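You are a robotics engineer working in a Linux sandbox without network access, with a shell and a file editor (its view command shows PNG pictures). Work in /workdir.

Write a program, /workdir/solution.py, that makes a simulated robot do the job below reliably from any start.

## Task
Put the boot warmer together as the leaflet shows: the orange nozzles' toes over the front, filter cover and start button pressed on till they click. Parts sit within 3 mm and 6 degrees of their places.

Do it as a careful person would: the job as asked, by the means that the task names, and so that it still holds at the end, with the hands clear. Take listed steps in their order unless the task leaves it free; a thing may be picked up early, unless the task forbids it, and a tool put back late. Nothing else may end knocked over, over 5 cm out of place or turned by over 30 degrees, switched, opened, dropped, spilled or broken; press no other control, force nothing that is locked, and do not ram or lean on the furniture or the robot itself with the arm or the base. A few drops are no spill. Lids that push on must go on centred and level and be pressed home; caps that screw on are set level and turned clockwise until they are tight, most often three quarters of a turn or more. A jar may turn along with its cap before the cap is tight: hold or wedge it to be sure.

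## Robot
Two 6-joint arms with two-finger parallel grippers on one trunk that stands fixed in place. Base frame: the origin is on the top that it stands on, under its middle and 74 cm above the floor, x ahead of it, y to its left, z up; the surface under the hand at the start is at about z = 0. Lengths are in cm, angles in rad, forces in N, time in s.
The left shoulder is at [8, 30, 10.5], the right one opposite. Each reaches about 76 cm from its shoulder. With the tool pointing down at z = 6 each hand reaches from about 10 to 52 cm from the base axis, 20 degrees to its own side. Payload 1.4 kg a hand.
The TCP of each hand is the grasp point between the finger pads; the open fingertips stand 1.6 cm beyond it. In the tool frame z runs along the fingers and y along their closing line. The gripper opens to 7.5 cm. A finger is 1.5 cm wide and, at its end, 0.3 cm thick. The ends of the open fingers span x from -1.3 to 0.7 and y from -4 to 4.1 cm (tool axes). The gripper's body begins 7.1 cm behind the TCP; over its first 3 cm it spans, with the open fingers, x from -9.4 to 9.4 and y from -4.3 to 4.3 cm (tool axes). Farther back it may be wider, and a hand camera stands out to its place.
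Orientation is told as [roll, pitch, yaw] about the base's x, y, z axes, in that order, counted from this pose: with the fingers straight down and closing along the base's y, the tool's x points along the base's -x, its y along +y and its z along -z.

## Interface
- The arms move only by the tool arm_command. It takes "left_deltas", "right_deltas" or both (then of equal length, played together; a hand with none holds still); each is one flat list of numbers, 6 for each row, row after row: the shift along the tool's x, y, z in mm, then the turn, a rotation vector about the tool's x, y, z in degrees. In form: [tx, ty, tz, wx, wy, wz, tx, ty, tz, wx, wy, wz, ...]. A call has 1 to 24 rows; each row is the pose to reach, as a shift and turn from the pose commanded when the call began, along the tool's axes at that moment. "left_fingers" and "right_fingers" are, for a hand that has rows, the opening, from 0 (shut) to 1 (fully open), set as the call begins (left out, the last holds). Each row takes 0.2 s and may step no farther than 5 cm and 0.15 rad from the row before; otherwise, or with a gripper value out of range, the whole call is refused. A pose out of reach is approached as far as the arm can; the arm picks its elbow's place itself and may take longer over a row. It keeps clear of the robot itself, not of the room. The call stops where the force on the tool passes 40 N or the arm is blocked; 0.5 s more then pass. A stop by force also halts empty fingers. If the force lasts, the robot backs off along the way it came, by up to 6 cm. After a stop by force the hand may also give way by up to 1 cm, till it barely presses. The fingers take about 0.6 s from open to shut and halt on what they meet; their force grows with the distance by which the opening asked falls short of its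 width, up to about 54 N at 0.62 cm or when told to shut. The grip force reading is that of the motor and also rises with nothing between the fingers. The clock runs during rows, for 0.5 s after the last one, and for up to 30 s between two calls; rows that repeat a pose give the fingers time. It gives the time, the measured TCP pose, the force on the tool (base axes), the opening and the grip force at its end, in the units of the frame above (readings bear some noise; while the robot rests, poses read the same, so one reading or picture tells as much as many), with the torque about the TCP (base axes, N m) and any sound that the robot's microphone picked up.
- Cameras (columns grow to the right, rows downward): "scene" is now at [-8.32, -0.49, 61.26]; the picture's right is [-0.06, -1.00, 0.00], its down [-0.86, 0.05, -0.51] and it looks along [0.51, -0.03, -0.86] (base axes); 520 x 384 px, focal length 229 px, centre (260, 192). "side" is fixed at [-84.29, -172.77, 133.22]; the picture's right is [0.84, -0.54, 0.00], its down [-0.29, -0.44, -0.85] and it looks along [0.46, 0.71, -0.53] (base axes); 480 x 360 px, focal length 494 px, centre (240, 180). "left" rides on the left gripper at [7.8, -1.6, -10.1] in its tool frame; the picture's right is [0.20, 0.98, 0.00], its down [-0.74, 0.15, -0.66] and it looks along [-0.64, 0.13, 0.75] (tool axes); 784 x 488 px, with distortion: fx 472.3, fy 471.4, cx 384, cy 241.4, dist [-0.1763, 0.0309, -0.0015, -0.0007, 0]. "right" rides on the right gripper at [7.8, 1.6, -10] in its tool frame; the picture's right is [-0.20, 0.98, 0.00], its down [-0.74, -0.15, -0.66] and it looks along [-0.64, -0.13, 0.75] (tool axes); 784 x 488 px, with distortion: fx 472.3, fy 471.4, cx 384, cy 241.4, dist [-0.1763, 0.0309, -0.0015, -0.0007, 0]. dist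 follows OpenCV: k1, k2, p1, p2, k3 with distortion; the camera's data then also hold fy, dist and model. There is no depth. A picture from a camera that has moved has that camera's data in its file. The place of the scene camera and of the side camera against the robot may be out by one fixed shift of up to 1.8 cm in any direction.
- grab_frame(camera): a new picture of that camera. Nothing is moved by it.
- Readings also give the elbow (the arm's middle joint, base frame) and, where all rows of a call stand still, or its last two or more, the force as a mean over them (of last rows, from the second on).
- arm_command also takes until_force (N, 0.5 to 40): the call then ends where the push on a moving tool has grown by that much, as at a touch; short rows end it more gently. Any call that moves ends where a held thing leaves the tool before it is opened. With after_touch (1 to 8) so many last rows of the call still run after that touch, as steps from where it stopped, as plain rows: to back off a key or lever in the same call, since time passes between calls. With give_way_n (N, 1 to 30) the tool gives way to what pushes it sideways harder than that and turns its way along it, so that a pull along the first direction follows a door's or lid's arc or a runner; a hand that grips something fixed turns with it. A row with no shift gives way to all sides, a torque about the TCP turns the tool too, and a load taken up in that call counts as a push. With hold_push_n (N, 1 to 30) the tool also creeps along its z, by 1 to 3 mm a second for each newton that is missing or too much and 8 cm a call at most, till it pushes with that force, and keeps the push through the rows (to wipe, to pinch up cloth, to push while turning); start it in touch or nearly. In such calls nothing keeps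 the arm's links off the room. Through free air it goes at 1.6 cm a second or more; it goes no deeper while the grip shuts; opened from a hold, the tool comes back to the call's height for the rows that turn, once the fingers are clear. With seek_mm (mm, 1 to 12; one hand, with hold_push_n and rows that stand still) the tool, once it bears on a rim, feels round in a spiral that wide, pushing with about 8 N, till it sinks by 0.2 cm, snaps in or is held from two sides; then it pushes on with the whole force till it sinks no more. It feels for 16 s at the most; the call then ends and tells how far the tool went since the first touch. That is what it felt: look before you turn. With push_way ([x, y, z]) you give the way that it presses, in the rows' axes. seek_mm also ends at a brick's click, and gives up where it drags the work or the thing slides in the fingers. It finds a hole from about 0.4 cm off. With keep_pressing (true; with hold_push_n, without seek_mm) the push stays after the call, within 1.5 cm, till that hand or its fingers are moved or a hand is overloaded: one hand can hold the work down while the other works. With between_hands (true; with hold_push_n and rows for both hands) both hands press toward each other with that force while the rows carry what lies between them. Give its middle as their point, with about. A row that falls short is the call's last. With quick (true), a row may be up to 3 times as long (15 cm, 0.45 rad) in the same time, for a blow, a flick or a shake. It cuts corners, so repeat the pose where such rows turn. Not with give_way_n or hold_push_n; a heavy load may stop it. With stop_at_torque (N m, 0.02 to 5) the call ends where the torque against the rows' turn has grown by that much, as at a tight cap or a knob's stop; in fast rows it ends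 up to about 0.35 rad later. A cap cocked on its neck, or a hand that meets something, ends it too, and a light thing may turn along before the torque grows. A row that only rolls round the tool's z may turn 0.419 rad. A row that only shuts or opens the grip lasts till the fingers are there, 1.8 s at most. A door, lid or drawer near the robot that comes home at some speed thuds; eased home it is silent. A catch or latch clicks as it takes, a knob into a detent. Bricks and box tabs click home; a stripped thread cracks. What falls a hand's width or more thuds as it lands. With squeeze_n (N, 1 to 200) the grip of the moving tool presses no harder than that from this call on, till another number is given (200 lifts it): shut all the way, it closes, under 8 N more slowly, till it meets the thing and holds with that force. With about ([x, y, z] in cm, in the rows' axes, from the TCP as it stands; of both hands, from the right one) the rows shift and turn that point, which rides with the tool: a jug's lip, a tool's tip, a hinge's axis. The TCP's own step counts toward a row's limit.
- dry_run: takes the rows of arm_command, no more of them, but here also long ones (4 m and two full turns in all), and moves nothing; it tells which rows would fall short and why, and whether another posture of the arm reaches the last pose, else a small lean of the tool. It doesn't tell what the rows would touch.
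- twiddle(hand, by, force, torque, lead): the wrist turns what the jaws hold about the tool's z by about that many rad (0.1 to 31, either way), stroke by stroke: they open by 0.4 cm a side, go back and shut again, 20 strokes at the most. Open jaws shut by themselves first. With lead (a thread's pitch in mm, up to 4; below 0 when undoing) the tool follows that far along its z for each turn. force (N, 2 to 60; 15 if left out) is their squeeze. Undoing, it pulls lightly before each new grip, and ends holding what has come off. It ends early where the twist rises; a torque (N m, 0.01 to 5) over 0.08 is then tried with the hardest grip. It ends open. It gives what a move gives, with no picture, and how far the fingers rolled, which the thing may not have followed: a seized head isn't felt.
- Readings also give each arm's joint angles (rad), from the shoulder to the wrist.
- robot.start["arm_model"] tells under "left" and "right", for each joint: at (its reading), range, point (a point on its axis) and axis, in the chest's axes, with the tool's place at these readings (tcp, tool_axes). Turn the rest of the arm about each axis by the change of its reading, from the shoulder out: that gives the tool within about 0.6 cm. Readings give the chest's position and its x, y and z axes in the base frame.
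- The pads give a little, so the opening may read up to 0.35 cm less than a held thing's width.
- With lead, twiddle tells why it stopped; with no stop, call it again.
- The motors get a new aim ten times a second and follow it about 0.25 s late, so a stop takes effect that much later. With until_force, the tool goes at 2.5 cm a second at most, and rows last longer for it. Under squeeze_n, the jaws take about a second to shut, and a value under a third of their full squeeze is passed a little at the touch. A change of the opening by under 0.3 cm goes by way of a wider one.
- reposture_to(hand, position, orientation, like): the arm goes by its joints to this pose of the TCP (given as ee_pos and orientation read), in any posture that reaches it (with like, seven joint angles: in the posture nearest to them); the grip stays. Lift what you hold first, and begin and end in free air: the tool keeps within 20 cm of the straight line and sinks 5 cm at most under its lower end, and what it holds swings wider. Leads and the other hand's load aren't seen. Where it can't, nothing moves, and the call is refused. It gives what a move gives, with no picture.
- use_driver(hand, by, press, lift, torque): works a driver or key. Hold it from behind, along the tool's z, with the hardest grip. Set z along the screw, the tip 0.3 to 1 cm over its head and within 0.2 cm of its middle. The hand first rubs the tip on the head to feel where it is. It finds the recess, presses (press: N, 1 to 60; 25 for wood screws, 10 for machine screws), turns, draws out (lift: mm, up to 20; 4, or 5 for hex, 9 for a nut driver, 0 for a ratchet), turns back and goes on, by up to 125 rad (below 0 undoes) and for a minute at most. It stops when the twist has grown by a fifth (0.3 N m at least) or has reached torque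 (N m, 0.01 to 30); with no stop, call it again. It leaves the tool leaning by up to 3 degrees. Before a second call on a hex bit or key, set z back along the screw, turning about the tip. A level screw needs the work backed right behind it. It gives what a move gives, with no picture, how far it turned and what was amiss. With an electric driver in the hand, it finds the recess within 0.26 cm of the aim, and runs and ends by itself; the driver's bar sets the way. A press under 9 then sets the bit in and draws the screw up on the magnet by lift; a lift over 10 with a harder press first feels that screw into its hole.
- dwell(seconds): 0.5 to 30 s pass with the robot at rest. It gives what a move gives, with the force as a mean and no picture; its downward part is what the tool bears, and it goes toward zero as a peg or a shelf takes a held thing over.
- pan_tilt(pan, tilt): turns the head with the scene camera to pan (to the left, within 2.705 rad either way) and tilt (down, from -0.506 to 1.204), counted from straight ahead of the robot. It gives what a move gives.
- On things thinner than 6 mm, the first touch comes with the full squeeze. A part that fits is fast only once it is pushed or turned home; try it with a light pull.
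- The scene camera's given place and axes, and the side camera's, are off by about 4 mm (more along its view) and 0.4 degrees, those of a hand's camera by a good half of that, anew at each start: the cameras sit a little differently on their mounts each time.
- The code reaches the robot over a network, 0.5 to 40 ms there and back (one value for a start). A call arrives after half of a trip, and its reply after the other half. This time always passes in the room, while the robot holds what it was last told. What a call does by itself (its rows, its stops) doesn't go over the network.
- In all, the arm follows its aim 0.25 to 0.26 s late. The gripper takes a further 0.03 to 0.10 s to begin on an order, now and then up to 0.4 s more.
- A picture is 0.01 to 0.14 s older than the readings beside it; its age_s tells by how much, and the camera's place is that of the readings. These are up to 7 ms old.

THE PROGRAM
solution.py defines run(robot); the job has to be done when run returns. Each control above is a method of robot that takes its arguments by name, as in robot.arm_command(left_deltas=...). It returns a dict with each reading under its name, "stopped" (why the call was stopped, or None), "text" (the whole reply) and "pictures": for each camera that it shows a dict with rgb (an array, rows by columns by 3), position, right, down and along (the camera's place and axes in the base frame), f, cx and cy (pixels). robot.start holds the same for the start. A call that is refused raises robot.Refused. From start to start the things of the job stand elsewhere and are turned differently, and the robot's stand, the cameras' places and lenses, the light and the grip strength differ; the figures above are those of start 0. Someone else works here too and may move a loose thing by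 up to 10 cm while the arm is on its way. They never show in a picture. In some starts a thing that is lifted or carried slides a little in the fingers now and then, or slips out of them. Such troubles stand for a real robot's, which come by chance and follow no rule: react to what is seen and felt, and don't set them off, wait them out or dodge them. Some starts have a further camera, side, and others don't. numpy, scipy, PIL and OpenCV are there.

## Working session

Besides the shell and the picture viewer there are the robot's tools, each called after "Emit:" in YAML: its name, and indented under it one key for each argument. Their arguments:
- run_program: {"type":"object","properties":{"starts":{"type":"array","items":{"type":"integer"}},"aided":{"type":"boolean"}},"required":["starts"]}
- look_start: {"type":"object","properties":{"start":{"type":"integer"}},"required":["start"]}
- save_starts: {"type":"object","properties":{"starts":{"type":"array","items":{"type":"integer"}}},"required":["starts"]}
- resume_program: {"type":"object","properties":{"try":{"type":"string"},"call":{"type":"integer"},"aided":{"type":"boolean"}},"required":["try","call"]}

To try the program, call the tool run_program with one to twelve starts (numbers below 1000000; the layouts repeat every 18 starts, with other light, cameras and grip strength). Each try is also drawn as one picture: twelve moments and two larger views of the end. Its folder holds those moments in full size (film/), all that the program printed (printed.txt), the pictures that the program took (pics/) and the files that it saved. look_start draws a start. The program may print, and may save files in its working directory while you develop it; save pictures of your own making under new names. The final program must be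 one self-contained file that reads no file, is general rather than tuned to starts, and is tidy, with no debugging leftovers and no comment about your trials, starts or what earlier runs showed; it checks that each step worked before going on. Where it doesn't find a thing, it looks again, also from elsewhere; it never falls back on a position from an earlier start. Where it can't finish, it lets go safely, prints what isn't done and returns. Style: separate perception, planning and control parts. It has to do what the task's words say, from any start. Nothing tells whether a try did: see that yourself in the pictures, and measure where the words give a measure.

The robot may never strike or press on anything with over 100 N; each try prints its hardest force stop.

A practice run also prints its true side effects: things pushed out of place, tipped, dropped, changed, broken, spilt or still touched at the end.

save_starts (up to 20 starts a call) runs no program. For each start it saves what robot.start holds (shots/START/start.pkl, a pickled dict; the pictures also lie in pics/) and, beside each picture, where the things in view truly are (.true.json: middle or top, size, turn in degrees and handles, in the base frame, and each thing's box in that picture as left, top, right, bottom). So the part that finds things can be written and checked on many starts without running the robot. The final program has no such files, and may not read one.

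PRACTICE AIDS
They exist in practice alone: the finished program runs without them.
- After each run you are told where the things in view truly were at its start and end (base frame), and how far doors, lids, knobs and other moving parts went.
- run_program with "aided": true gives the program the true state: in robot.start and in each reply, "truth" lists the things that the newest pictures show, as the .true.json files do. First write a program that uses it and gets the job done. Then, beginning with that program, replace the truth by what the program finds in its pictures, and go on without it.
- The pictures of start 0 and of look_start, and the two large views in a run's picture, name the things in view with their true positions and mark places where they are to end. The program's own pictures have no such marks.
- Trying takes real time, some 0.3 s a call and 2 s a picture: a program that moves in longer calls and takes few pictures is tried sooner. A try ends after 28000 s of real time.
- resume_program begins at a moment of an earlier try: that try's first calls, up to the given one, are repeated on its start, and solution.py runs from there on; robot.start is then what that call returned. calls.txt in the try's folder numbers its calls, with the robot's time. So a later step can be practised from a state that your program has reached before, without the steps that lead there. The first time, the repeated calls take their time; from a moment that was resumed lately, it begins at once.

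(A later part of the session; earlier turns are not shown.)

```bash
cd /workdir; sed -n 405,660p runs/032_start211/log.txt | cut -c1-220
```

```text
#334 584 r n4 [39.27 18.92  3.51] lag [-0.18  0.1   0.34] [ 0.3 -0.2  0.4] F [-2 -5 -2] o6.16 g0   
#335 585 r n2 [39.35 18.76  3.48] lag [-0.06  0.12  0.31] [ 0.3 -0.1  0.2] F [-2 -3 -2] o6.16 g0   
#336 588 r n3 [39.32 18.58  3.12] lag [-0.09 -0.04 -0.06] [-0.2  0.   0.1] F [-1 -2  0] o3.85 g35 {'n': 40, 'fingers': 0.0}  
#337 589 r n4 [39.33 18.53  6.56] lag [-0.08 -0.08 -0.12] [-0.2  0.   0.1] F [-2 -3 -1] o3.85 g34   
#338 LOOK 120 right base:0.80/0.1 pan:0.90/0.0 black:0.87/0.8 | err base[-0.09 -0.49 -0.14]t0/0.1 black[-0.17 -0.42 -0.04]t0/1.2
#339 595 r n20 [ 35.1  -15.59  21.24] lag [ 0.04  0.04 -0.01] [ 0.   0.1 -0.2] F [-1  0 -4] o3.8 g30   
#340 LOOK 121 right black:0.84/0.8 grey:0.72/0.4 teal:0.94/0.9 grey:0.58/0.1 teal:0.93/1.0 grey:0.97/0.5 | err base[-0.11 -0.48 -0.14]t0/0.1 black[-0.09 -0.51  0.01]t1/0.9
#341 597 r n3 [ 34.94 -15.69  19.31] lag [-0.16 -0.01 -0.01] [-0.2  0.3 -0.3] F [2 1 1] o3.8 g31   
#342 LOOK 122 right grey:0.59/0.4 black:0.86/0.8 grey:0.90/0.1 teal:0.94/1.0 grey:0.91/0.2 teal:0.96/1.0 grey:0.98/0.5 | err base[-0.09 -0.5  -0.14]t0/0.1 black[-0.08 -0.49  0.04]t2/0.4
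#343 598 r n2 [ 35.09 -15.62  19.22] lag [-0.19 -0.04  0.  ] [-0.3  0.1 -0.2] F [0 0 0] o3.8 g30   
#344 600 r n5 [ 35.23 -15.59  18.17] lag [-0.11 -0.07  0.08] [-0.2 -0.2 -0.1] F [-1  1  1] o3.8 g30   
#345 601 r n4 [ 35.15 -15.57  17.23] lag [-0.1  -0.08 -0.05] [-0.2  0.1  0.1] F [0 1 1] o3.8 g30   
#346 LOOK 123 right grey:0.77/0.3 black:0.82/0.8 grey:0.96/0.2 teal:0.95/0.8 grey:0.90/0.4 grey:0.97/0.3 teal:0.94/1.0 | err base[-0.1  -0.54 -0.14]t0/0.1 black[-0.07 -0.55  0.12]t2/0.3
  misfit black tube 0.10 0.31 0.3
#347 603 r n3 [ 35.15 -15.55  17.27] lag [-0.1  -0.06 -0.06] [-0.1  0.2  0.2] F [0 0 0] o5.29 g0 {'fingers': 0.71}  
#348 605 r n7 [ 31.24 -17.82  21.6 ] lag [ 0.09  0.1  -0.11] [ 0.1 -0.1 -0.2] F [2 2 2] o5.29 g0   
#349 LOOK 124 right black:0.81/1.0 grey:0.87/0.2 teal:0.95/1.0 grey:0.95/0.2 grey:0.95/0.6 teal:0.96/1.0 | err base[-0.11 -0.52 -0.14]t0/0.1
CHECKPOINT 349
#350 609 r n13 [ 34.69 -43.95  37.37] lag [ 0.04 -0.02 -0.33] [0.2 0.9 0.2] F [0 0 1] o5.29 g0   
#351 LOOK 125 scene base:0.85/0.3 pan:0.91/0.7 cover:0.91/1.0 grey:0.95/0.4 grey:0.95/0.4 grey:0.91/1.0 grey:0.93/0.4 black:0.88/1.0 black:0.91/1.0 teal:0.91/1.0 teal:0.96/1.0 orang:0.89/1.0 orang:0.91/1.0 butto:0.84/1.0
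TRANSFER black tube right at [  4.1 -16.6   0. ] -> table [15.  0.  0.] lean 0 tilt 0 wide 6.2 cost 3.5 real 910s
#352 622 r n24 [  7.83 -11.97  13.31] lag [0.1  0.18 0.07] [ 0.3 -0.  -0.5] F [3 3 2] o6.19 g0 {'fingers': 0.83}  
#353 624 r n5 [  4.16 -16.33  10.04] lag [0.03 0.26 0.03] [ 0.4  0.1 -0.5] F [1 1 0] o6.19 g0 {'fingers': 0.83}  
#354 LOOK 126 right black:0.87/1.0 | err base[-0.1  -0.47 -0.14]t0/0.1
  pick moved 0.14 aside 0.48 back 2.5
#355 626 r n5 [  4.29 -17.03   6.2 ] lag [0.12 0.02 0.19] [ 0.1 -0.1 -0.3] F [0 1 0] o6.19 g0   
#356 LOOK 127 right black:0.92/1.0 | err base[-0.1  -0.47 -0.14]t0/0.1
  pick moved 0.29 aside 0.32 back 0.0
#357 628 r n4 [  4.13 -16.8    3.57] lag [ 0.04 -0.02  0.2 ] [-0.2 -0.   0.1] F [-1  0  0] o6.19 g0   
#358 630 r n3 [  4.11 -16.74   3.51] lag [0.01 0.04 0.14] [ 0.  -0.2  0. ] F [0 0 1] o3.85 g35 {'n': 40, 'fingers': 0.0}  
#359 632 r n4 [  4.11 -16.76   6.73] lag [ 0.    0.   -0.15] [-0.  -0.  -0.2] F [ 0  0 -3] o3.85 g34   
#360 LOOK 128 right black:0.70/0.9 | err base[-0.1  -0.47 -0.14]t0/0.1 black[ 0.11 -0.75  0.29]t0/0.9
#361 636 r n24 [ 2.53 -7.99 15.46] lag [0. 0. 0.] [0. 0. 0.] F [-1 -3 -2] o3.85 g34   
SETBACK row 1 steps farther than a row can; nothing moved
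CHECKPOINT 361
#362 637 r n3 [ 2.53 -7.99 15.47] lag [0.   0.   0.01] [0. 0. 0.] F [ 0 -1 -2] o3.85 g34 {'n': 40, 'fingers': 0.0}  
#363 LOOK 129 scene base:0.91/0.2 pan:0.91/0.7 cover:0.97/1.0 grey:0.96/0.4 grey:0.94/0.4 grey:0.91/1.0 grey:0.93/0.4 black:0.90/1.0 teal:0.93/1.0 teal:0.97/1.0 orang:0.90/1.0 orang:0.90/0.6 butto:0.82/0.5 | err base[-0.
TRANSFER black tube right at [ 2.3 -6.9 12.4] -> table [ 31.5 -42.    0. ] lean 0 tilt 1 wide 6.2 cost 6.0 real 945s
#364 645 r n24 [ 34.28 -40.58  15.14] lag [-0.35  0.06 -0.31] [ 0.1  0.3 -0. ] F [3 1 2] o3.85 g34   
#365 646 r n5 [ 31.26 -42.16   6.6 ] lag [-0.44  0.   -0.16] [ 0.1  0.  -0.4] F [ 0 -1  0] o3.85 g34   
#366 LOOK 130 right black:0.73/0.9 orang:0.92/0.4 | err base[-0.1  -0.47 -0.14]t0/0.1 black[-0.05 -0.35  0.17]t1/0.1
#367 649 r n5 [ 31.68 -42.04   4.33] lag [-0.46  0.09 -0.12] [ 0.3  0.2 -0.4] F [ 3 -2  1] o3.85 g34   
#368 650 r n3 [ 31.79 -42.08   3.6 ] lag [-0.37  0.18 -0.08] [ 0.4  0.2 -0.3] F [-1  1  0] o3.85 g34   
#369 651 r n2 [ 31.82 -42.18   3.47] lag [-0.25  0.17  0.28] [ 0.5 -0.1 -0.3] F [ 2 -1  4] o3.85 g34   
#370 652 r n3 [ 31.79 -42.13   3.36] lag [-0.28  0.22  0.17] [ 0.5  0.1 -0.3] F [1 0 2] o5.36 g0 {'fingers': 0.71}  
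#371 654 r n7 [ 31.81 -42.17   9.11] lag [-0.33  0.26 -0.59] [ 0.9  0.6 -0.3] F [ 0  0 -1] o5.36 g0   
#372 LOOK 131 right black:0.87/1.0 orang:0.93/0.4 | err base[-0.11 -0.47 -0.14]t0/0.1
CHECKPOINT 372
#373 659 r n16 [ 34.35 -44.06  37.3 ] lag [-0.3  -0.15 -0.39] [ 1.   0.5 -0.3] F [3 1 6] o5.36 g0   
#374 LOOK 132 scene base:0.85/0.3 pan:0.90/0.7 cover:0.92/1.0 grey:0.96/0.4 grey:0.95/0.4 grey:0.91/1.0 grey:0.92/0.4 black:0.92/1.0 teal:0.88/1.0 teal:0.97/1.0 orang:0.89/1.0 orang:0.91/1.0 black:0.89/1.0 butto:0.85/1.0
TRANSFER black tube right at [ 31.6 -41.9   0. ] -> slot [34.9  5.9 14.4] lean 0 tilt 30 wide 6.2 cost 1.1 real 979s
#375 663 r n11 [ 28.6  -40.28   9.24] lag [-0.16  0.1   0.1 ] [ 0.2 -0.3 -0.1] F [ 0 -1  2] o6.16 g0 {'fingers': 0.83}  
#376 LOOK 133 right black:0.89/1.0 orang:0.93/0.5 | err base[-0.1  -0.47 -0.14]t0/0.1
  pick moved 0.60 aside 0.12 back 2.5
#377 665 r n5 [ 30.32 -41.13   5.43] lag [-0.42  0.2  -0.15] [ 0.5  0.  -0.2] F [ 3 -4  1] o6.16 g0   
#378 LOOK 134 right black:0.92/1.0 orang:0.92/0.3 | err base[-0.1  -0.47 -0.14]t0/0.1
  pick moved 0.58 aside 0.41 back 0.0
#379 667 r n4 [ 31.75 -41.85   3.48] lag [-0.34  0.25 -0.16] [ 0.7  0.2 -0.2] F [ 4 -2  1] o6.16 g0   
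#380 668 r n2 [ 31.67 -41.93   3.4 ] lag [-0.3   0.23 -0.28] [ 0.9  0.4 -0.4] F [1 1 1] o6.16 g0   
#381 670 r n3 [ 31.57 -41.97   3.36] lag [-0.4   0.19 -0.32] [ 0.6  0.4 -0.3] F [ 2 -1  1] o3.89 g34 {'n': 40, 'fingers': 0.0}  
#382 672 r n4 [ 31.38 -41.92   6.55] lag [-0.6   0.23 -0.65] [ 0.7  0.6 -0.4] F [-1  0 -1] o3.89 g35   
#383 LOOK 135 right black:0.86/0.7 orang:0.87/0.2 | err base[-0.1  -0.47 -0.14]t0/0.1 black[-0.01 -0.49 -0.07]t0/1.7
#384 678 r n23 [34.98  5.78 21.9 ] lag [ 0.06 -0.12  0.22] [ 0.6  0.5 -0.5] F [ 8 10  9] o3.89 g35   
#385 LOOK 136 right teal:0.99/0.2 black:0.83/0.7 grey:0.82/0.5 orang:0.93/0.7 | err base[-0.11 -0.46 -0.14]t0/0.1 black[-0.05 -0.48  0.18]t2/0.7
#386 680 r n2 [34.85  5.91 20.12] lag [-0.01  0.02 -0.38] [ 0.1  1.2 -0.4] F [3 3 2] o3.89 g34   
#387 681 r n2 [34.78  5.84 19.79] lag [-0.1  -0.05 -0.23] [ 0.2  1.  -0.4] F [3 2 2] o3.89 g35   
#388 LOOK 137 right teal:0.91/0.2 black:0.81/0.7 grey:0.75/0.4 orang:0.92/0.9 | err base[-0.12 -0.44 -0.14]t0/0.1 black[-0.19 -0.47  0.05]t2/0.4
#389 683 r n5 [34.93  5.91 18.33] lag [-0.04 -0.01 -0.28] [-0.1  0.8 -0.6] F [2 3 1] o3.89 g34   
#390 684 r n3 [34.84  5.87 17.65] lag [-0.06 -0.09 -0.27] [-0.   0.9 -0.5] F [3 3 2] o3.89 g35   
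#391 LOOK 138 right teal:0.62/0.7 black:0.78/0.7 grey:0.64/0.3 orang:0.92/1.0 | err base[-0.11 -0.47 -0.14]t0/0.1 black[-0.15 -0.46 -0.02]t2/0.1
  misfit black tube 0.13 0.28 0.2
#392 687 r n3 [34.78  5.95 17.71] lag [-0.09 -0.02 -0.19] [ 0.1  0.8 -0.5] F [ 0 -1 -2] o5.29 g0 {'fingers': 0.71}  
#393 689 r n7 [33.94  3.07 23.87] lag [-0.16  0.03  0.23] [ 0.8  0.2 -0.7] F [-2  0 -1] o5.29 g0   
#394 LOOK 139 right teal:0.96/0.2 grey:0.64/0.1 black:0.87/0.9 orang:0.93/0.8 | err base[-0.14 -0.5  -0.14]t0/0.1
CHECKPOINT 394
#395 694 r n19 [ 34.48 -43.95  37.33] lag [-0.19 -0.03 -0.35] [0.5 0.5 0.4] F [1 1 2] o5.29 g0   
#396 LOOK 140 scene base:0.84/0.3 pan:0.92/0.7 cover:0.92/1.0 grey:0.96/0.4 grey:0.95/0.4 grey:0.96/0.4 grey:0.95/0.4 black:0.90/1.0 black:0.90/1.0 teal:0.87/1.0 teal:0.97/1.0 orang:0.89/1.0 orang:0.91/1.0 butto:0.86/1.0
TRANSFER orange nozzle left at [23.6 24.1  0. ] -> table [37.1 21.6  0. ] lean 0 tilt 10 wide 5.7 cost 3.8 real 1071s
#397 714 l n14 [22.2  24.08 11.93] lag [ 0.12 -0.15  0.12] [-0.4 -0.2 -0.1] F [ 3 -3  3] o5.69 g0 {'fingers': 0.76}  
#398 LOOK 141 left base:0.74/0.1 pan:0.82/0.2 orang:0.87/0.8 cover:0.50/0.2 grey:0.86/0.3 black:0.88/0.2 | err base[-0.1  -0.47 -0.14]t0/0.1
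  pick moved 0.05 aside 0.34 back 2.5
#399 716 l n5 [22.57 24.21  7.85] lag [-0.06 -0.09  0.11] [-0.3 -0.2 -0.1] F [ 0 -1  2] o5.69 g0   
#400 LOOK 142 left base:0.80/0.1 pan:0.77/0.2 orang:0.80/1.0 grey:0.99/0.2 | err base[-0.09 -0.47 -0.14]t0/0.1
  pick moved 0.10 aside 0.21 back 0.0
#401 718 l n4 [23.1  24.22  5.41] lag [-0.1  -0.02  0.14] [-0.1  0.   0.1] F [0 0 1] o5.69 g0   
#402 720 l n3 [23.14 24.27  5.4 ] lag [-0.06  0.02  0.13] [-0.1  0.   0.1] F [ 0 -1  0] o3.53 g36 {'n': 40, 'fingers': 0.0}  
#403 721 l n4 [23.12 24.34  8.5 ] lag [-0.1   0.08 -0.27] [ 0.   0.3 -0. ] F [-1  0 -2] o3.53 g36   
#404 LOOK 143 left base:0.70/0.1 pan:0.83/0.2 orang:0.91/0.7 grey:0.96/0.2 | err base[-0.08 -0.49 -0.14]t0/0.1 orang[-0.24 -0.34  0.06]t0/1.1
#405 724 l n7 [36.64 21.42  8.89] lag [-0.17 -0.05  0.01] [-0.   0.2 -0.2] F [0 0 0] o3.53 g36   
#406 LOOK 144 left orang:0.94/0.7 | err base[-0.08 -0.49 -0.14]t0/0.1 orang[-0.19 -0.22 -0.04]t1/0.2
#407 726 l n6 [36.94 21.4   6.55] lag [-0.06 -0.09  0.17] [-0.   0.1 -0.4] F [0 0 0] o3.53 g36   
#408 727 l n3 [36.65 21.49  5.54] lag [-0.15 -0.05  0.01] [ 0.1  0.3 -0.3] F [-4  3 -2] o3.53 g36   
#409 728 l n2 [36.87 21.46  5.4 ] lag [-0.03 -0.04  0.16] [ 0.1  0.2 -0.2] F [0 1 0] o3.53 g36   
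#410 729 l n3 [36.87 21.45  5.35] lag [-0.03 -0.05  0.11] [ 0.1  0.2 -0.2] F [0 0 1] o4.82 g0 {'fingers': 0.64}  
#411 731 l n7 [35.76 20.9  11.31] lag [-0.09  0.04 -0.3 ] [ 0.1  0.7 -0.3] F [ 0  0 -1] o4.82 g0   
#412 LOOK 145 left orang:0.88/0.9 | err base[-0.09 -0.48 -0.14]t0/0.1
CHECKPOINT 412
#413 735 l n14 [33.01 43.38 39.88] lag [-0.04  0.09  0.08] [-0.1 -0.   0.6] F [1 0 0] o4.82 g0   
#414 LOOK 146 scene base:0.84/0.3 pan:0.92/0.7 cover:0.91/1.0 grey:0.96/0.4 grey:0.96/0.4 grey:0.96/0.4 grey:0.92/0.4 black:0.91/1.0 black:0.91/1.0 teal:0.88/1.0 teal:0.97/1.0 orang:0.86/1.0 orang:0.91/1.0 butto:0.84/1.0
TRANSFER orange nozzle right at [37.3 21.5  0. ] -> slot [ 34.9 -15.7  19.9] lean 0 tilt 50 wide 5.7 cost 0.8 real 1115s
#415 743 r n24 [42.58 18.   20.96] lag [ 0.06 -0.14  0.5 ] [ 1.   0.2 -0.8] F [2 3 0] o5.69 g0 {'fingers': 0.76}  
#416 745 r n6 [32.46 18.91 10.29] lag [0.1  0.15 0.91] [ 1.3  0.  -0.8] F [0 0 0] o5.69 g0 {'fingers': 0.76}  
#417 LOOK 147 right base:0.91/0.0 pan:0.55/0.1 orang:0.91/0.8 black:0.78/0.1 | err base[-0.09 -0.48 -0.14]t0/0.1
  pick moved 0.20 aside 0.90 back 2.5
#418 747 r n2 [32.09 18.27  8.84] lag [ 0.07 -0.06  0.01] [ 0.1  0.4 -0.7] F [1 3 1] o5.69 g0   
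#419 748 r n5 [34.93 20.46  7.31] lag [-0.2   0.06  0.52] [ 0.7  0.1 -0.2] F [0 1 1] o5.69 g0   
#420 LOOK 148 right orang:0.77/0.9 | err base[-0.09 -0.48 -0.14]t0/0.1
  pick moved 0.11 aside 0.60 back 0.0
#421 750 r n4 [36.69 20.91  5.14] lag [-0.27 -0.06  0.48] [ 0.5  0.1 -0.1] F [-1 -3  0] o5.69 g0   
#422 751 r n2 [36.87 21.39  5.36] lag [-0.17  0.19  0.63] [ 0.9 -0.  -0. ] F [-4 -7 -1] o5.69 g0   
#423 752 r n2 [36.68 21.19  4.93] lag [-0.26  0.26  0.32] [ 0.6  0.2 -0. ] F [-1 -5 -1] o5.69 g0   
#424 753 r n2 [36.83 21.03  4.93] lag [-0.19  0.17  0.01] [ 0.2  0.5 -0.2] F [-1 -1 -1] o5.69 g0   
#425 755 r n3 [36.81 20.93  5.  ] lag [-0.21  0.07  0.08] [ 0.3  0.6 -0.1] F [0 2 0] o3.53 g35 {'n': 40, 'fingers': 0.0}  
#426 756 r n4 [36.86 20.91  7.88] lag [-0.17  0.07 -0.56] [-0.3  0.8 -0.2] F [ 0 -1 -2] o3.53 g35   
#427 LOOK 149 right orang:0.79/0.9 | err base[-0.09 -0.48 -0.14]t0/0.1 orang[-0.07 -0.52  0.04]t1/0.8
#428 763 r n23 [ 34.13 -15.7   28.71] lag [-0.12  0.   -0.04] [ 0.5  0.3 -0.4] F [0 2 2] o3.53 g34   
#429 767 l n17 [36.79  3.49 32.58] lag [0.   0.1  0.01] [0.1 0.  0.2] F [-1  0 -2] o7.51 g0 {'fingers': 1.0}  
#430 LOOK 150 right orang:0.77/0.9 | err base[-0.09 -0.48 -0.14]t0/0.1 orang[-0.02 -0.55  0.11]t3/2.6
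#431 LOOK 151 left orang:0.75/0.7 black:0.87/0.6 | err base[-0.09 -0.48 -0.14]t0/0.1 orang[-0.04 -0.55  0.05]t3/2.6
#432 769 r n3 [ 34.15 -15.81  26.79] lag [-0.27 -0.1  -0.15] [ 0.4  0.5 -0.5] F [-1  0  0] o3.53 g35   
#433 LOOK 152 right orang:0.76/0.9 black:0.56/0.2 | err base[-0.09 -0.47 -0.14]t0/0.1 orang[ 0.02 -0.46  0.09]t0/0.2
#434 LOOK 153 left orang:0.88/0.8 black:0.68/0.3 | err base[-0.1  -0.46 -0.14]t0/0.1 orang[-0.01 -0.44  0.07]t0/0.1
#435 771 r n2 [ 34.28 -15.75  26.74] lag [-0.26 -0.17 -0.18] [ 0.3  0.6 -0.3] F [-1  0 -1] o3.53 g34   
#436 772 r n4 [ 34.34 -15.62  25.61] lag [-0.21 -0.1  -0.26] [ 0.1  0.9 -0. ] F [4 5 6] o3.53 g34   
#437 774 r n3 [ 34.3  -15.74  24.9 ] lag [-0.21 -0.16 -0.29] [ 0.1  0.9 -0.2] F [-2 -1 -5] o3.53 g35   
#438 LOOK 154 right orang:0.78/0.9 black:0.75/0.2 teal:0.96/0.2 | err base[-0.08 -0.46 -0.14]t0/0.1 orang[-0.08 -0.45 -0.01]t0/0.2
#439 LOOK 155 left orang:0.78/0.7 | err base[-0.05 -0.48 -0.14]t0/0.1 orang[-0.06 -0.47  0.01]t0/0.1
  misfit orange nozzle 0.10 0.29 0.7
#440 776 r n3 [ 34.27 -15.69  24.9 ] lag [-0.23 -0.12 -0.28] [ 0.1  0.9 -0.1] F [-1  0 -1] o4.82 g0 {'fingers': 0.64}  
#441 778 r n7 [ 29.74 -15.67  29.33] lag [-0.02 -0.06 -0.28] [0.3 0.6 0. ] F [0 0 0] o4.82 g0   
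#442 LOOK 156 right orang:0.90/0.8 | err base[-0.12 -0.42 -0.14]t0/0.1
CHECKPOINT 442
#443 782 l n18 [32.99 43.41 39.84] lag [-0.06  0.11  0.04] [ 0.2  0.3 -0.2] F [ 1 -1  1] o7.51 g0   
#444 785 r n12 [ 34.53 -44.06  37.32] lag [-0.14 -0.16 -0.36] [ 0.8  0.5 -0.1] F [1 1 1] o4.82 g0   
#445 LOOK 157 scene base:0.86/0.3 pan:0.91/0.7 cover:0.94/1.0 grey:0.96/0.4 grey:0.97/0.4 grey:0.96/0.4 grey:0.94/0.4 orang:0.93/1.0 black:0.92/1.0 black:0.94/0.4 teal:0.89/1.0 teal:0.97/1.0 orang:0.92/1.0 butto:0.84/1.0
TRANSFER orange nozzle right at [ 37.1 -29.8   0. ] -> table [17.1 -1.1  0. ] lean 0 tilt 10 wide 5.7 cost 3.9 real 1198s
#446 796 r n14 [ 35.9  -30.06  11.57] lag [-0.25 -0.02 -0.24] [ 0.4  0.1 -0.6] F [-1  0 -1] o5.72 g0 {'fingers': 0.76}  
#447 LOOK 158 right base:0.92/0.1 pan:0.92/0.2 grey:0.88/0.3 orang:0.89/1.0 | err base[-0.08 -0.46 -0.14]t0/0.1
  pick moved 0.04 aside 0.26 back 2.5
#448 798 r n5 [ 36.69 -29.87   8.17] lag [-0.36 -0.03  0.09] [ 0.6 -0.1 -0.7] F [ 0 -1  2] o5.72 g0   
#449 LOOK 159 right base:0.71/0.1 pan:0.88/0.2 grey:0.88/0.1 orang:0.87/1.0 | err base[-0.09 -0.46 -0.14]t0/0.1
  pick moved 0.07 aside 0.06 back 0.0
#450 800 r n4 [ 37.24 -29.71   5.39] lag [-0.35  0.01  0.08] [ 0.7 -0.1 -0.3] F [0 0 0] o5.72 g0   
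#451 802 r n3 [ 37.23 -29.68   5.23] lag [-0.36  0.03 -0.09] [ 0.7  0.4 -0.3] F [ 0 -1  0] o3.53 g34 {'n': 40, 'fingers': 0.0}  
#452 803 r n4 [ 37.23 -29.67   8.33] lag [-0.36  0.03 -0.5 ] [ 0.7  0.7 -0.2] F [ 0 -1 -2] o3.53 g34   
#453 LOOK 160 right base:0.94/0.1 pan:0.92/0.2 grey:0.83/0.1 orang:0.90/0.7 | err base[-0.1  -0.46 -0.14]t0/0.1 orang[-0.06 -0.47  0.03]t0/0.7
#454 812 r n24 [18.07  2.19 21.91] lag [-0.13 -0.08  0.34] [ 0.3  0.6 -0.4] F [-1 -2  0] o3.53 g35   
#455 814 r n6 [16.84 -0.84  9.17] lag [-0.16  0.03  0.46] [ 0.6  0.4 -0.6] F [0 0 1] o3.53 g35   
#456 LOOK 161 right base:0.86/0.1 cover:0.78/0.8 orang:0.92/0.7 | err base[-0.12 -0.45 -0.14]t0/0.1 orang[-0.12 -0.58  0.09]t1/1.0
#457 816 r n7 [17.15 -0.91  6.13] lag [-0.18  0.17  0.43] [ 0.9  0.5 -0.7] F [0 2 2] o3.53 g35   
#458 818 r n3 [17.03 -0.92  5.53] lag [-0.22  0.15  0.46] [ 0.8  0.4 -0.6] F [2 1 2] o3.53 g35   
#459 818 r n2 [17.11 -0.93  5.23] lag [-0.17  0.13  0.65] [ 0.6  0.3 -0.6] F [1 2 4] o3.53 g34   
#460 820 r n3 [17.11 -0.92  5.18] lag [-0.17  0.14  0.6 ] [ 0.7  0.3 -0.3] F [0 0 2] o4.82 g0 {'fingers': 0.64}  
#461 822 r n7 [17.76 -1.86 10.86] lag [-0.17  0.14 -0.12] [ 0.2  0.4 -0.4] F [-1  0 -1] o4.82 g0   
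#462 LOOK 162 right base:0.86/0.1 pan:0.88/0.0 cover:0.89/1.0 orang:0.83/1.0 | err base[-0.12 -0.47 -0.15]t0/0.1
CHECKPOINT 462
#463 829 r n24 [ 37.75 -30.09  35.26] lag [-0.21 -0.   -0.17] [0.5 0.6 0.3] F [1 2 2] o4.82 g0   
#464 830 r n6 [ 34.56 -43.93  37.29] lag [-0.1  -0.04 -0.39] [0.3 0.9 0.4] F [ 0  3 -4] o4.82 g0   
#465 LOOK 163 scene base:0.82/0.3 pan:0.88/0.7 cover:0.98/1.0 grey:0.95/0.4 grey:0.96/0.4 grey:0.95/0.4 grey:0.94/0.4 orang:0.92/1.0 orang:0.90/1.0 black:0.92/1.0 black:0.95/0.4 teal:0.90/1.0 teal:0.97/1.0 butto:0.85/1.0
TRANSFER orange nozzle left at [17. -1.  0.] -> slot [34.8  6.  19.8] lean 0 tilt 50 wide 5.7 cost 0.8 real 1244s
#466 836 l n20 [14.01  3.85  9.53] lag [-0.06 -0.02  0.11] [ 0.1  0.2 -0.3] F [ 0 -3  3] o5.71 g0 {'fingers': 0.76}  
#467 LOOK 164 left base:0.79/0.2 pan:0.71/0.5 orang:0.72/0.8 cover:0.78/0.8 grey:0.91/0.5 grey:0.93/0.1 black:0.61/0.4 grey:0.93/0.5 orang:0.94/0.3 black:0.93/0.6 butto:0.83/1.0 | err base[-0.09 -0.46 -0.15]t0/0.1
  pick moved 0.14 aside 0.27 back 2.5
#468 839 l n5 [15.57  1.57  6.79] lag [-0.05  0.09  0.12] [-0.1 -0.1  0.3] F [-2  0  1] o5.71 g0   
#469 LOOK 165 left base:0.84/0.2 pan:0.72/0.2 orang:0.53/0.9 cover:0.87/0.7 grey:0.88/0.5 black:0.49/0.2 grey:0.97/0.3 black:0.71/0.4 butto:0.42/1.0 | err base[-0.07 -0.46 -0.15]t0/0.1 LOST:orang LOST:butto
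  pick moved 15.64 aside 2.84 back 0.0
SETBACK the orange nozzle has moved
CHECKPOINT 469
#470 857 l n24 [32.93 43.45 39.72] lag [-0.14  0.12 -0.07] [-0.1  0.1  0.1] F [ 0 -1 -3] o5.71 g0   
#471 LOOK 166 scene base:0.84/0.3 pan:0.90/0.7 cover:0.97/1.0 grey:0.96/0.4 grey:0.96/0.4 grey:0.96/0.4 grey:0.93/0.4 orang:0.93/1.0 black:0.92/1.0 orang:0.38/0.5 black:0.96/0.4 teal:0.92/1.0 teal:0.97/1.0 butto:0.84/1.0
FOUND butto[ 25.7 -14.4   5.9]t1 MISSING ['orange nozzle']
#472 874 r n21 [ 13.13 -12.01  16.68] lag [-0.09  0.07  0.36] [ 1.  -0.  -0.6] F [1 1 0] o7.51 g0 {'fingers': 1.0}  
#473 LOOK 167 right base:0.88/0.1 pan:0.97/0.4 grey:0.88/0.1 cover:0.89/0.8 grey:0.84/0.1 orang:0.36/0.5? grey:0.93/0.4 grey:0.85/0.5 teal:0.99/0.1 black:0.97/0.4 butto:0.99/0.6 | err base[-0.06 -0.46 -0.15]t0/0.1 orang[
FOUND orang[ 42.9 -19.4   9.9]t118 MISSING []
#474 886 r n19 [ 30.94 -29.51  17.59] lag [-0.35  0.06 -0.13] [ 0.5  0.8 -0.7] F [0 0 0] o7.51 g0 {'fingers': 1.0}  
#475 LOOK 168 right base:1.00/0.0 pan:0.92/0.6 grey:0.88/0.4 orang:0.94/0.1 black:0.81/0.1 grey:0.89/0.3 orang:0.50/1.0 grey:0.95/0.3 cover:0.89/0.8 teal:0.98/0.3 grey:0.88/0.3 teal:0.94/0.4 black:0.95/0.6 | err base[-0.
FOUND MISSING ['orange nozzle']
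#476 910 r n14 [ 34.47 -44.12  37.02] lag [-0.16 -0.2  -0.64] [0.8 0.7 0.1] F [ 0 -1 -1] o7.51 g0   
#477 915 l n22 [19.47 16.35 16.69] lag [0.17 0.03 0.18] [-0.3 -0.4  0.4] F [1 0 1] o7.51 g0 {'fingers': 1.0}  
#478 LOOK 169 left base:0.67/0.2 pan:0.91/0.4 grey:0.84/0.4 cover:0.77/0.8 black:0.87/0.2 grey:0.83/0.1 butto:0.92/1.0 | err base[-0.07 -0.45 -0.15]t0/0.1 orang[ 17.12 -16.23  19.41]t0/0.0 LOST:orang
FOUND orang[16.4  0.1  3.2]t0 MISSING []
#479 927 l n22 [33.07 43.38 39.76] lag [-0.01  0.04 -0.03] [ 0.2  0.3 -0.1] F [ 2 -2  4] o7.51 g0   
TRANSFER orange nozzle left at [17. -1.  0.] -> slot [34.9  6.  19.8] lean 0 tilt 50 wide 5.7 cost 2.3 real 1364s
#480 934 l n20 [14.07  3.93  9.42] lag [-0.04  0.06  0.01] [-0.1  0.  -0.3] F [1 0 1] o5.78 g0 {'fingers': 0.76}  
#481 LOOK 170 left base:0.81/0.2 pan:0.69/0.5 orang:0.68/0.8 cover:0.78/0.8 grey:0.95/0.5 grey:0.95/0.1 black:0.57/0.3 grey:0.96/0.5 orang:0.95/0.3 black:0.97/0.6 butto:0.76/1.0 | err base[-0.06 -0.45 -0.15]t0/0.1
  pick moved 0.16 aside 0.11 back 2.5
#482 936 l n5 [15.59  1.5   6.75] lag [-0.02  0.09 -0.04] [ 0.2 -0.2  0.3] F [-1  0  1] o5.78 g0   
#483 LOOK 171 left base:0.85/0.2 pan:0.72/0.2 orang:0.53/0.9 cover:0.83/0.7 grey:0.88/0.5 black:0.47/0.2 grey:0.98/0.3 black:0.71/0.4 butto:0.46/1.0 | err base[-0.05 -0.45 -0.15]t0/0.1 LOST:orang
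  pick moved 24.97 aside 1.00 back 0.0
SETBACK the orange nozzle has moved
CHECKPOINT 483
#484 950 l n24 [33.02 43.26 39.64] lag [-0.08 -0.08 -0.14] [-0.4 -0.1  0.4] F [ 1 -2  0] o5.78 g0   
#485 951 l n1 [33.03 43.27 39.65] lag [-0.07 -0.07 -0.13] [-0.4 -0.1  0.3] F [ 0 -1 -2] o5.78 g0   
#486 LOOK 172 scene base:0.85/0.3 pan:0.89/0.7 cover:0.97/1.0 grey:0.97/0.4 grey:0.96/0.4 grey:0.95/0.4 grey:0.94/0.4 orang:0.92/1.0 orang:0.71/1.0 black:0.92/1.0 black:0.95/0.4 teal:0.93/1.0 teal:0.97/1.0 butto:0.84/1.0
FOUND orang[17.7 -2.   3.2]t0 MISSING []
TRANSFER orange nozzle right at [17. -1.  0.] -> table [15.  10.3  0. ] lean 0 tilt 10 wide 5.7 cost 4.7 real 1395s
#487 964 r n24 [17.72 -2.23 12.22] lag [-0.04 -0.    0.44] [ 0.8  0.5 -0.7] F [ 2 -2  3] o5.71 g0 {'fingers': 0.76}  
#488 964 r n1 [17.75 -2.25 12.24] lag [-0.01 -0.02  0.46] [ 0.8  0.5 -0.7] F [0 0 0] o5.71 g0 {'fingers': 0.76}  
#489 LOOK 173 right base:0.89/0.1 pan:0.74/0.1 cover:0.92/0.9 orang:0.58/1.0 | err base[-0.06 -0.45 -0.15]t0/0.1
  pick moved 2.34 aside 2.01 back 2.5
SETBACK the orange nozzle has moved
CHECKPOINT 489
#490 971 r n24 [ 36.05 -41.92  36.32] lag [-0.13 -0.11 -0.34] [ 0.5  0.5 -0. ] F [-2  0 -5] o5.71 g0   
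#491 972 r n2 [ 34.44 -44.09  37.27] lag [-0.19 -0.18 -0.39] [0.3 0.7 0. ] F [ 2 -1  5] o5.71 g0   
#492 LOOK 174 scene base:0.82/0.3 pan:0.89/0.7 cover:0.97/1.0 grey:0.96/0.4 grey:0.96/0.4 grey:0.96/0.4 grey:0.95/0.4 orang:0.92/1.0 orang:0.73/1.0 black:0.93/1.0 black:0.94/0.4 teal:0.89/1.0 teal:0.98/1.0 butto:0.84/1.0
TRANSFER orange nozzle right at [15.8  1.   0. ] -> table [ 38.8 -30.    0. ] lean 0 tilt 30 wide 5.7 cost 5.5 real 1417s
#493 984 r n24 [19.08 -2.11 13.91] lag [-0.01 -0.04  0.44] [ 0.6  0.1 -0.8] F [2 2 3] o5.71 g0 {'fingers': 0.76}  
#494 985 r n2 [17.78 -2.11 11.4 ] lag [0.02 0.08 0.44] [ 0.5  0.3 -0.8] F [ 1 -1  0] o5.71 g0 {'fingers': 0.76}  
#495 LOOK 175 right base:1.00/0.1 cover:0.87/0.9 orang:0.66/0.7 | err base[-0.06 -0.45 -0.15]t0/0.1
  pick moved 0.34 aside 0.70 back 2.5
#496 986 r n2 [17.97 -2.5  10.98] lag [-0.12  0.21  0.35] [ 0.7  0.3 -0.5] F [3 5 3] o5.71 g0   
#497 988 r n5 [16.93 -0.81  7.5 ] lag [-0.1   0.14  0.35] [ 1.   0.3 -0.2] F [ 1 -1  1] o5.71 g0   
#498 LOOK 176 right base:0.81/0.1 cover:0.82/0.7 orang:0.48/1.0 | err base[-0.07 -0.45 -0.15]t0/0.1 LOST:orang
  pick moved 25.09 aside 0.91 back 0.0
SETBACK the orange nozzle has moved
CHECKPOINT 498
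#499 1003 r n24 [ 37.15 -36.41  34.98] lag [-0.14 -0.04 -0.69] [0.4 0.9 0.4] F [ 0  2 -2] o5.71 g0   
#500 1005 r n4 [ 34.52 -43.99  36.94] lag [-0.1  -0.09 -0.71] [0.4 1.  0.2] F [2 2 1] o5.71 g0   
#501 LOOK 177 scene base:0.83/0.3 pan:0.89/0.7 cover:0.97/1.0 grey:0.97/0.4 grey:0.96/0.4 grey:0.96/0.4 grey:0.95/0.4 orang:0.92/1.0 orang:0.94/1.0 black:0.91/1.0 black:0.95/0.4 teal:0.92/1.0 teal:0.98/1.0 butto:0.85/1.0
FOUND orang[16.4  0.2  3.2]t0 MISSING []
TRANSFER orange nozzle left at [17.1 -0.9  0. ] -> slot [34.9  6.  19.8] lean 0 tilt 50 wide 5.7 cost 3.2 real 1451s
#502 1012 l n20 [14.26  3.96  9.59] lag [0.07 0.01 0.15] [0.  0.2 0. ] F [-1 -1 -2] o5.78 g0 {'fingers': 0.76}  
#503 LOOK 178 left base:0.80/0.2 pan:0.70/0.4 orang:0.71/0.8 cover:0.78/0.8 grey:0.91/0.5 grey:0.97/0.1 black:0.60/0.4 grey:0.95/0.5 orang:0.92/0.3 black:0.96/0.6 butto:0.81/1.0 | err base[-0.06 -0.45 -0.16]t0/0.1
  pick moved 0.20 aside 0.26 back 2.5
#504 1014 l n5 [15.48  1.61  6.81] lag [0.02 0.08 0.09] [0.  0.1 0. ] F [-1  0  0] o5.78 g0   
#505 LOOK 179 left base:0.85/0.2 pan:0.69/0.2 orang:0.54/0.9 cover:0.86/0.7 grey:0.88/0.5 black:0.50/0.2 grey:0.98/0.3 black:0.71/0.4 butto:0.43/1.0 | err base[-0.06 -0.45 -0.16]t0/0.1 LOST:orang
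  pick moved 24.90 aside 1.01 back 0.0
SETBACK the orange nozzle has moved
CHECKPOINT 505
#506 1029 l n24 [33.19 43.46 39.51] lag [ 0.09  0.1  -0.26] [-0.1  0.2  0.1] F [ 1 -1 -2] o5.78 g0   
#507 LOOK 180 scene base:0.86/0.3 pan:0.90/0.7 cover:0.97/1.0 grey:0.97/0.4 grey:0.96/0.4 grey:0.97/0.4 grey:0.93/0.4 orang:0.92/1.0 orang:0.69/1.0 black:0.93/1.0 black:0.95/0.4 teal:0.90/1.0 teal:0.97/1.0 butto:0.84/1.0
FOUND orang[17.6 -2.   3.2]t0 MISSING []
TRANSFER orange nozzle right at [17. -1. -0.] -> table [ 36.  -31.3   0. ] lean 0 tilt 10 wide 5.7 cost 6.4 real 1495s
#508 1054 r n24 [18.83 -0.48 15.51] lag [-0.02 -0.01  0.28] [ 0.9  0.3 -0.8] F [2 6 4] o5.71 g0 {'fingers': 0.76}  
#509 1055 r n3 [16.28 -0.13 12.05] lag [-0.18  0.05  0.28] [ 1.   0.4 -0.5] F [ 0 -2  0] o5.71 g0 {'fingers': 0.76}  
#510 LOOK 181 right base:0.98/0.1 pan:1.00/0.1 cover:0.93/0.9 orang:0.73/1.0 | err base[-0.06 -0.45 -0.16]t0/0.1
  pick moved 2.39 aside 1.92 back 2.5
SETBACK the orange nozzle has moved
CHECKPOINT 510
#511 1061 r n24 [ 37.75 -39.73  36.15] lag [-0.19 -0.15 -0.4 ] [0.4 0.6 0. ] F [2 1 4] o5.71 g0   
#512 1062 r n3 [ 34.47 -44.01  37.21] lag [-0.14 -0.11 -0.42] [0.3 0.7 0. ] F [4 1 6] o5.71 g0   
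#513 LOOK 182 scene base:0.84/0.3 pan:0.90/0.7 cover:0.98/1.0 grey:0.97/0.4 grey:0.96/0.4 grey:0.96/0.4 grey:0.94/0.4 orang:0.93/1.0 orang:0.73/1.0 black:0.93/1.0 black:0.95/0.4 teal:0.89/1.0 teal:0.97/1.0 butto:0.86/1.0
TRANSFER orange nozzle left at [15.9  1.2 -0. ] -> table [15.   1.3  0. ] lean 0 tilt 10 wide 5.7 cost 6.5 real 1530s
#514 1085 l n24 [15.48  1.86 11.69] lag [ 0.08 -0.09 -0.1 ] [-0.1  0.2  0.1] F [ 1 -3  4] o5.78 g0 {'fingers': 0.76}  
#515 1086 l n1 [15.44  1.85 11.72] lag [ 0.05 -0.1  -0.07] [-0.1  0.1 -0.1] F [ 0 -2  0] o5.78 g0 {'fingers': 0.76}  
#516 LOOK 183 left base:0.92/0.2 pan:0.88/0.4 cover:0.84/0.6 orang:0.51/0.9 grey:0.86/0.4 black:0.95/0.2 butto:0.95/1.0 | err base[-0.06 -0.45 -0.16]t0/0.1 LOST:orang
SETBACK the orange nozzle is not where it was
CHECKPOINT 516
#517 1109 l n20 [33.05 43.4  39.5 ] lag [-0.05  0.04 -0.26] [ 0.4  0.7 -0. ] F [ 1 -1 -2] o5.78 g0   
#518 LOOK 184 scene base:0.82/0.3 pan:0.89/0.7 cover:0.97/1.0 grey:0.97/0.4 grey:0.96/0.4 grey:0.97/0.4 grey:0.94/0.4 orang:0.93/1.0 orang:0.73/1.0? black:0.92/1.0 black:0.96/0.4 teal:0.93/1.0 teal:0.98/1.0 butto:0.84/1.
FOUND MISSING ['orange nozzle']
#519 1123 l n21 [16.3  -8.12 20.27] lag [-0.12  0.1  -0.08] [-0.2  0.2 -0.4] F [ 0  3 -2] o5.78 g0   
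#520 LOOK 185 left base:0.93/0.1 pan:0.97/0.5 cover:0.89/0.9 grey:0.78/0.3 grey:0.78/0.4 grey:0.85/0.4 grey:0.66/0.4 orang:0.91/0.7 teal:0.91/0.4 teal:0.99/0.3 black:0.91/0.5 black:0.89/1.0 butto:0.89/1.0 | err base[-0.0
#521 1134 l n4 [17.11 -4.14 17.27] lag [ 0.04 -0.05 -0.19] [ 0.3 -0.4 -0.3] F [ 0 -2  2] o5.78 g0   
#522 LOOK 186 left fing:0.81/0.9 base:0.79/0.2 pan:0.96/0.4 cover:0.86/0.9 orang:0.53/0.2? grey:0.79/0.3 grey:0.75/0.4 grey:0.67/0.1 teal:0.95/0.4 teal:0.96/0.5 butto:0.89/1.0 | err base[-0.06 -0.45 -0.16]t0/0.1 LOST:ora
#523 1152 l n12 [32.21 17.67 23.16] lag [ 0.06  0.03 -0.06] [ 0.5 -0.3  0.2] F [-2 -1  0] o5.78 g0   
```

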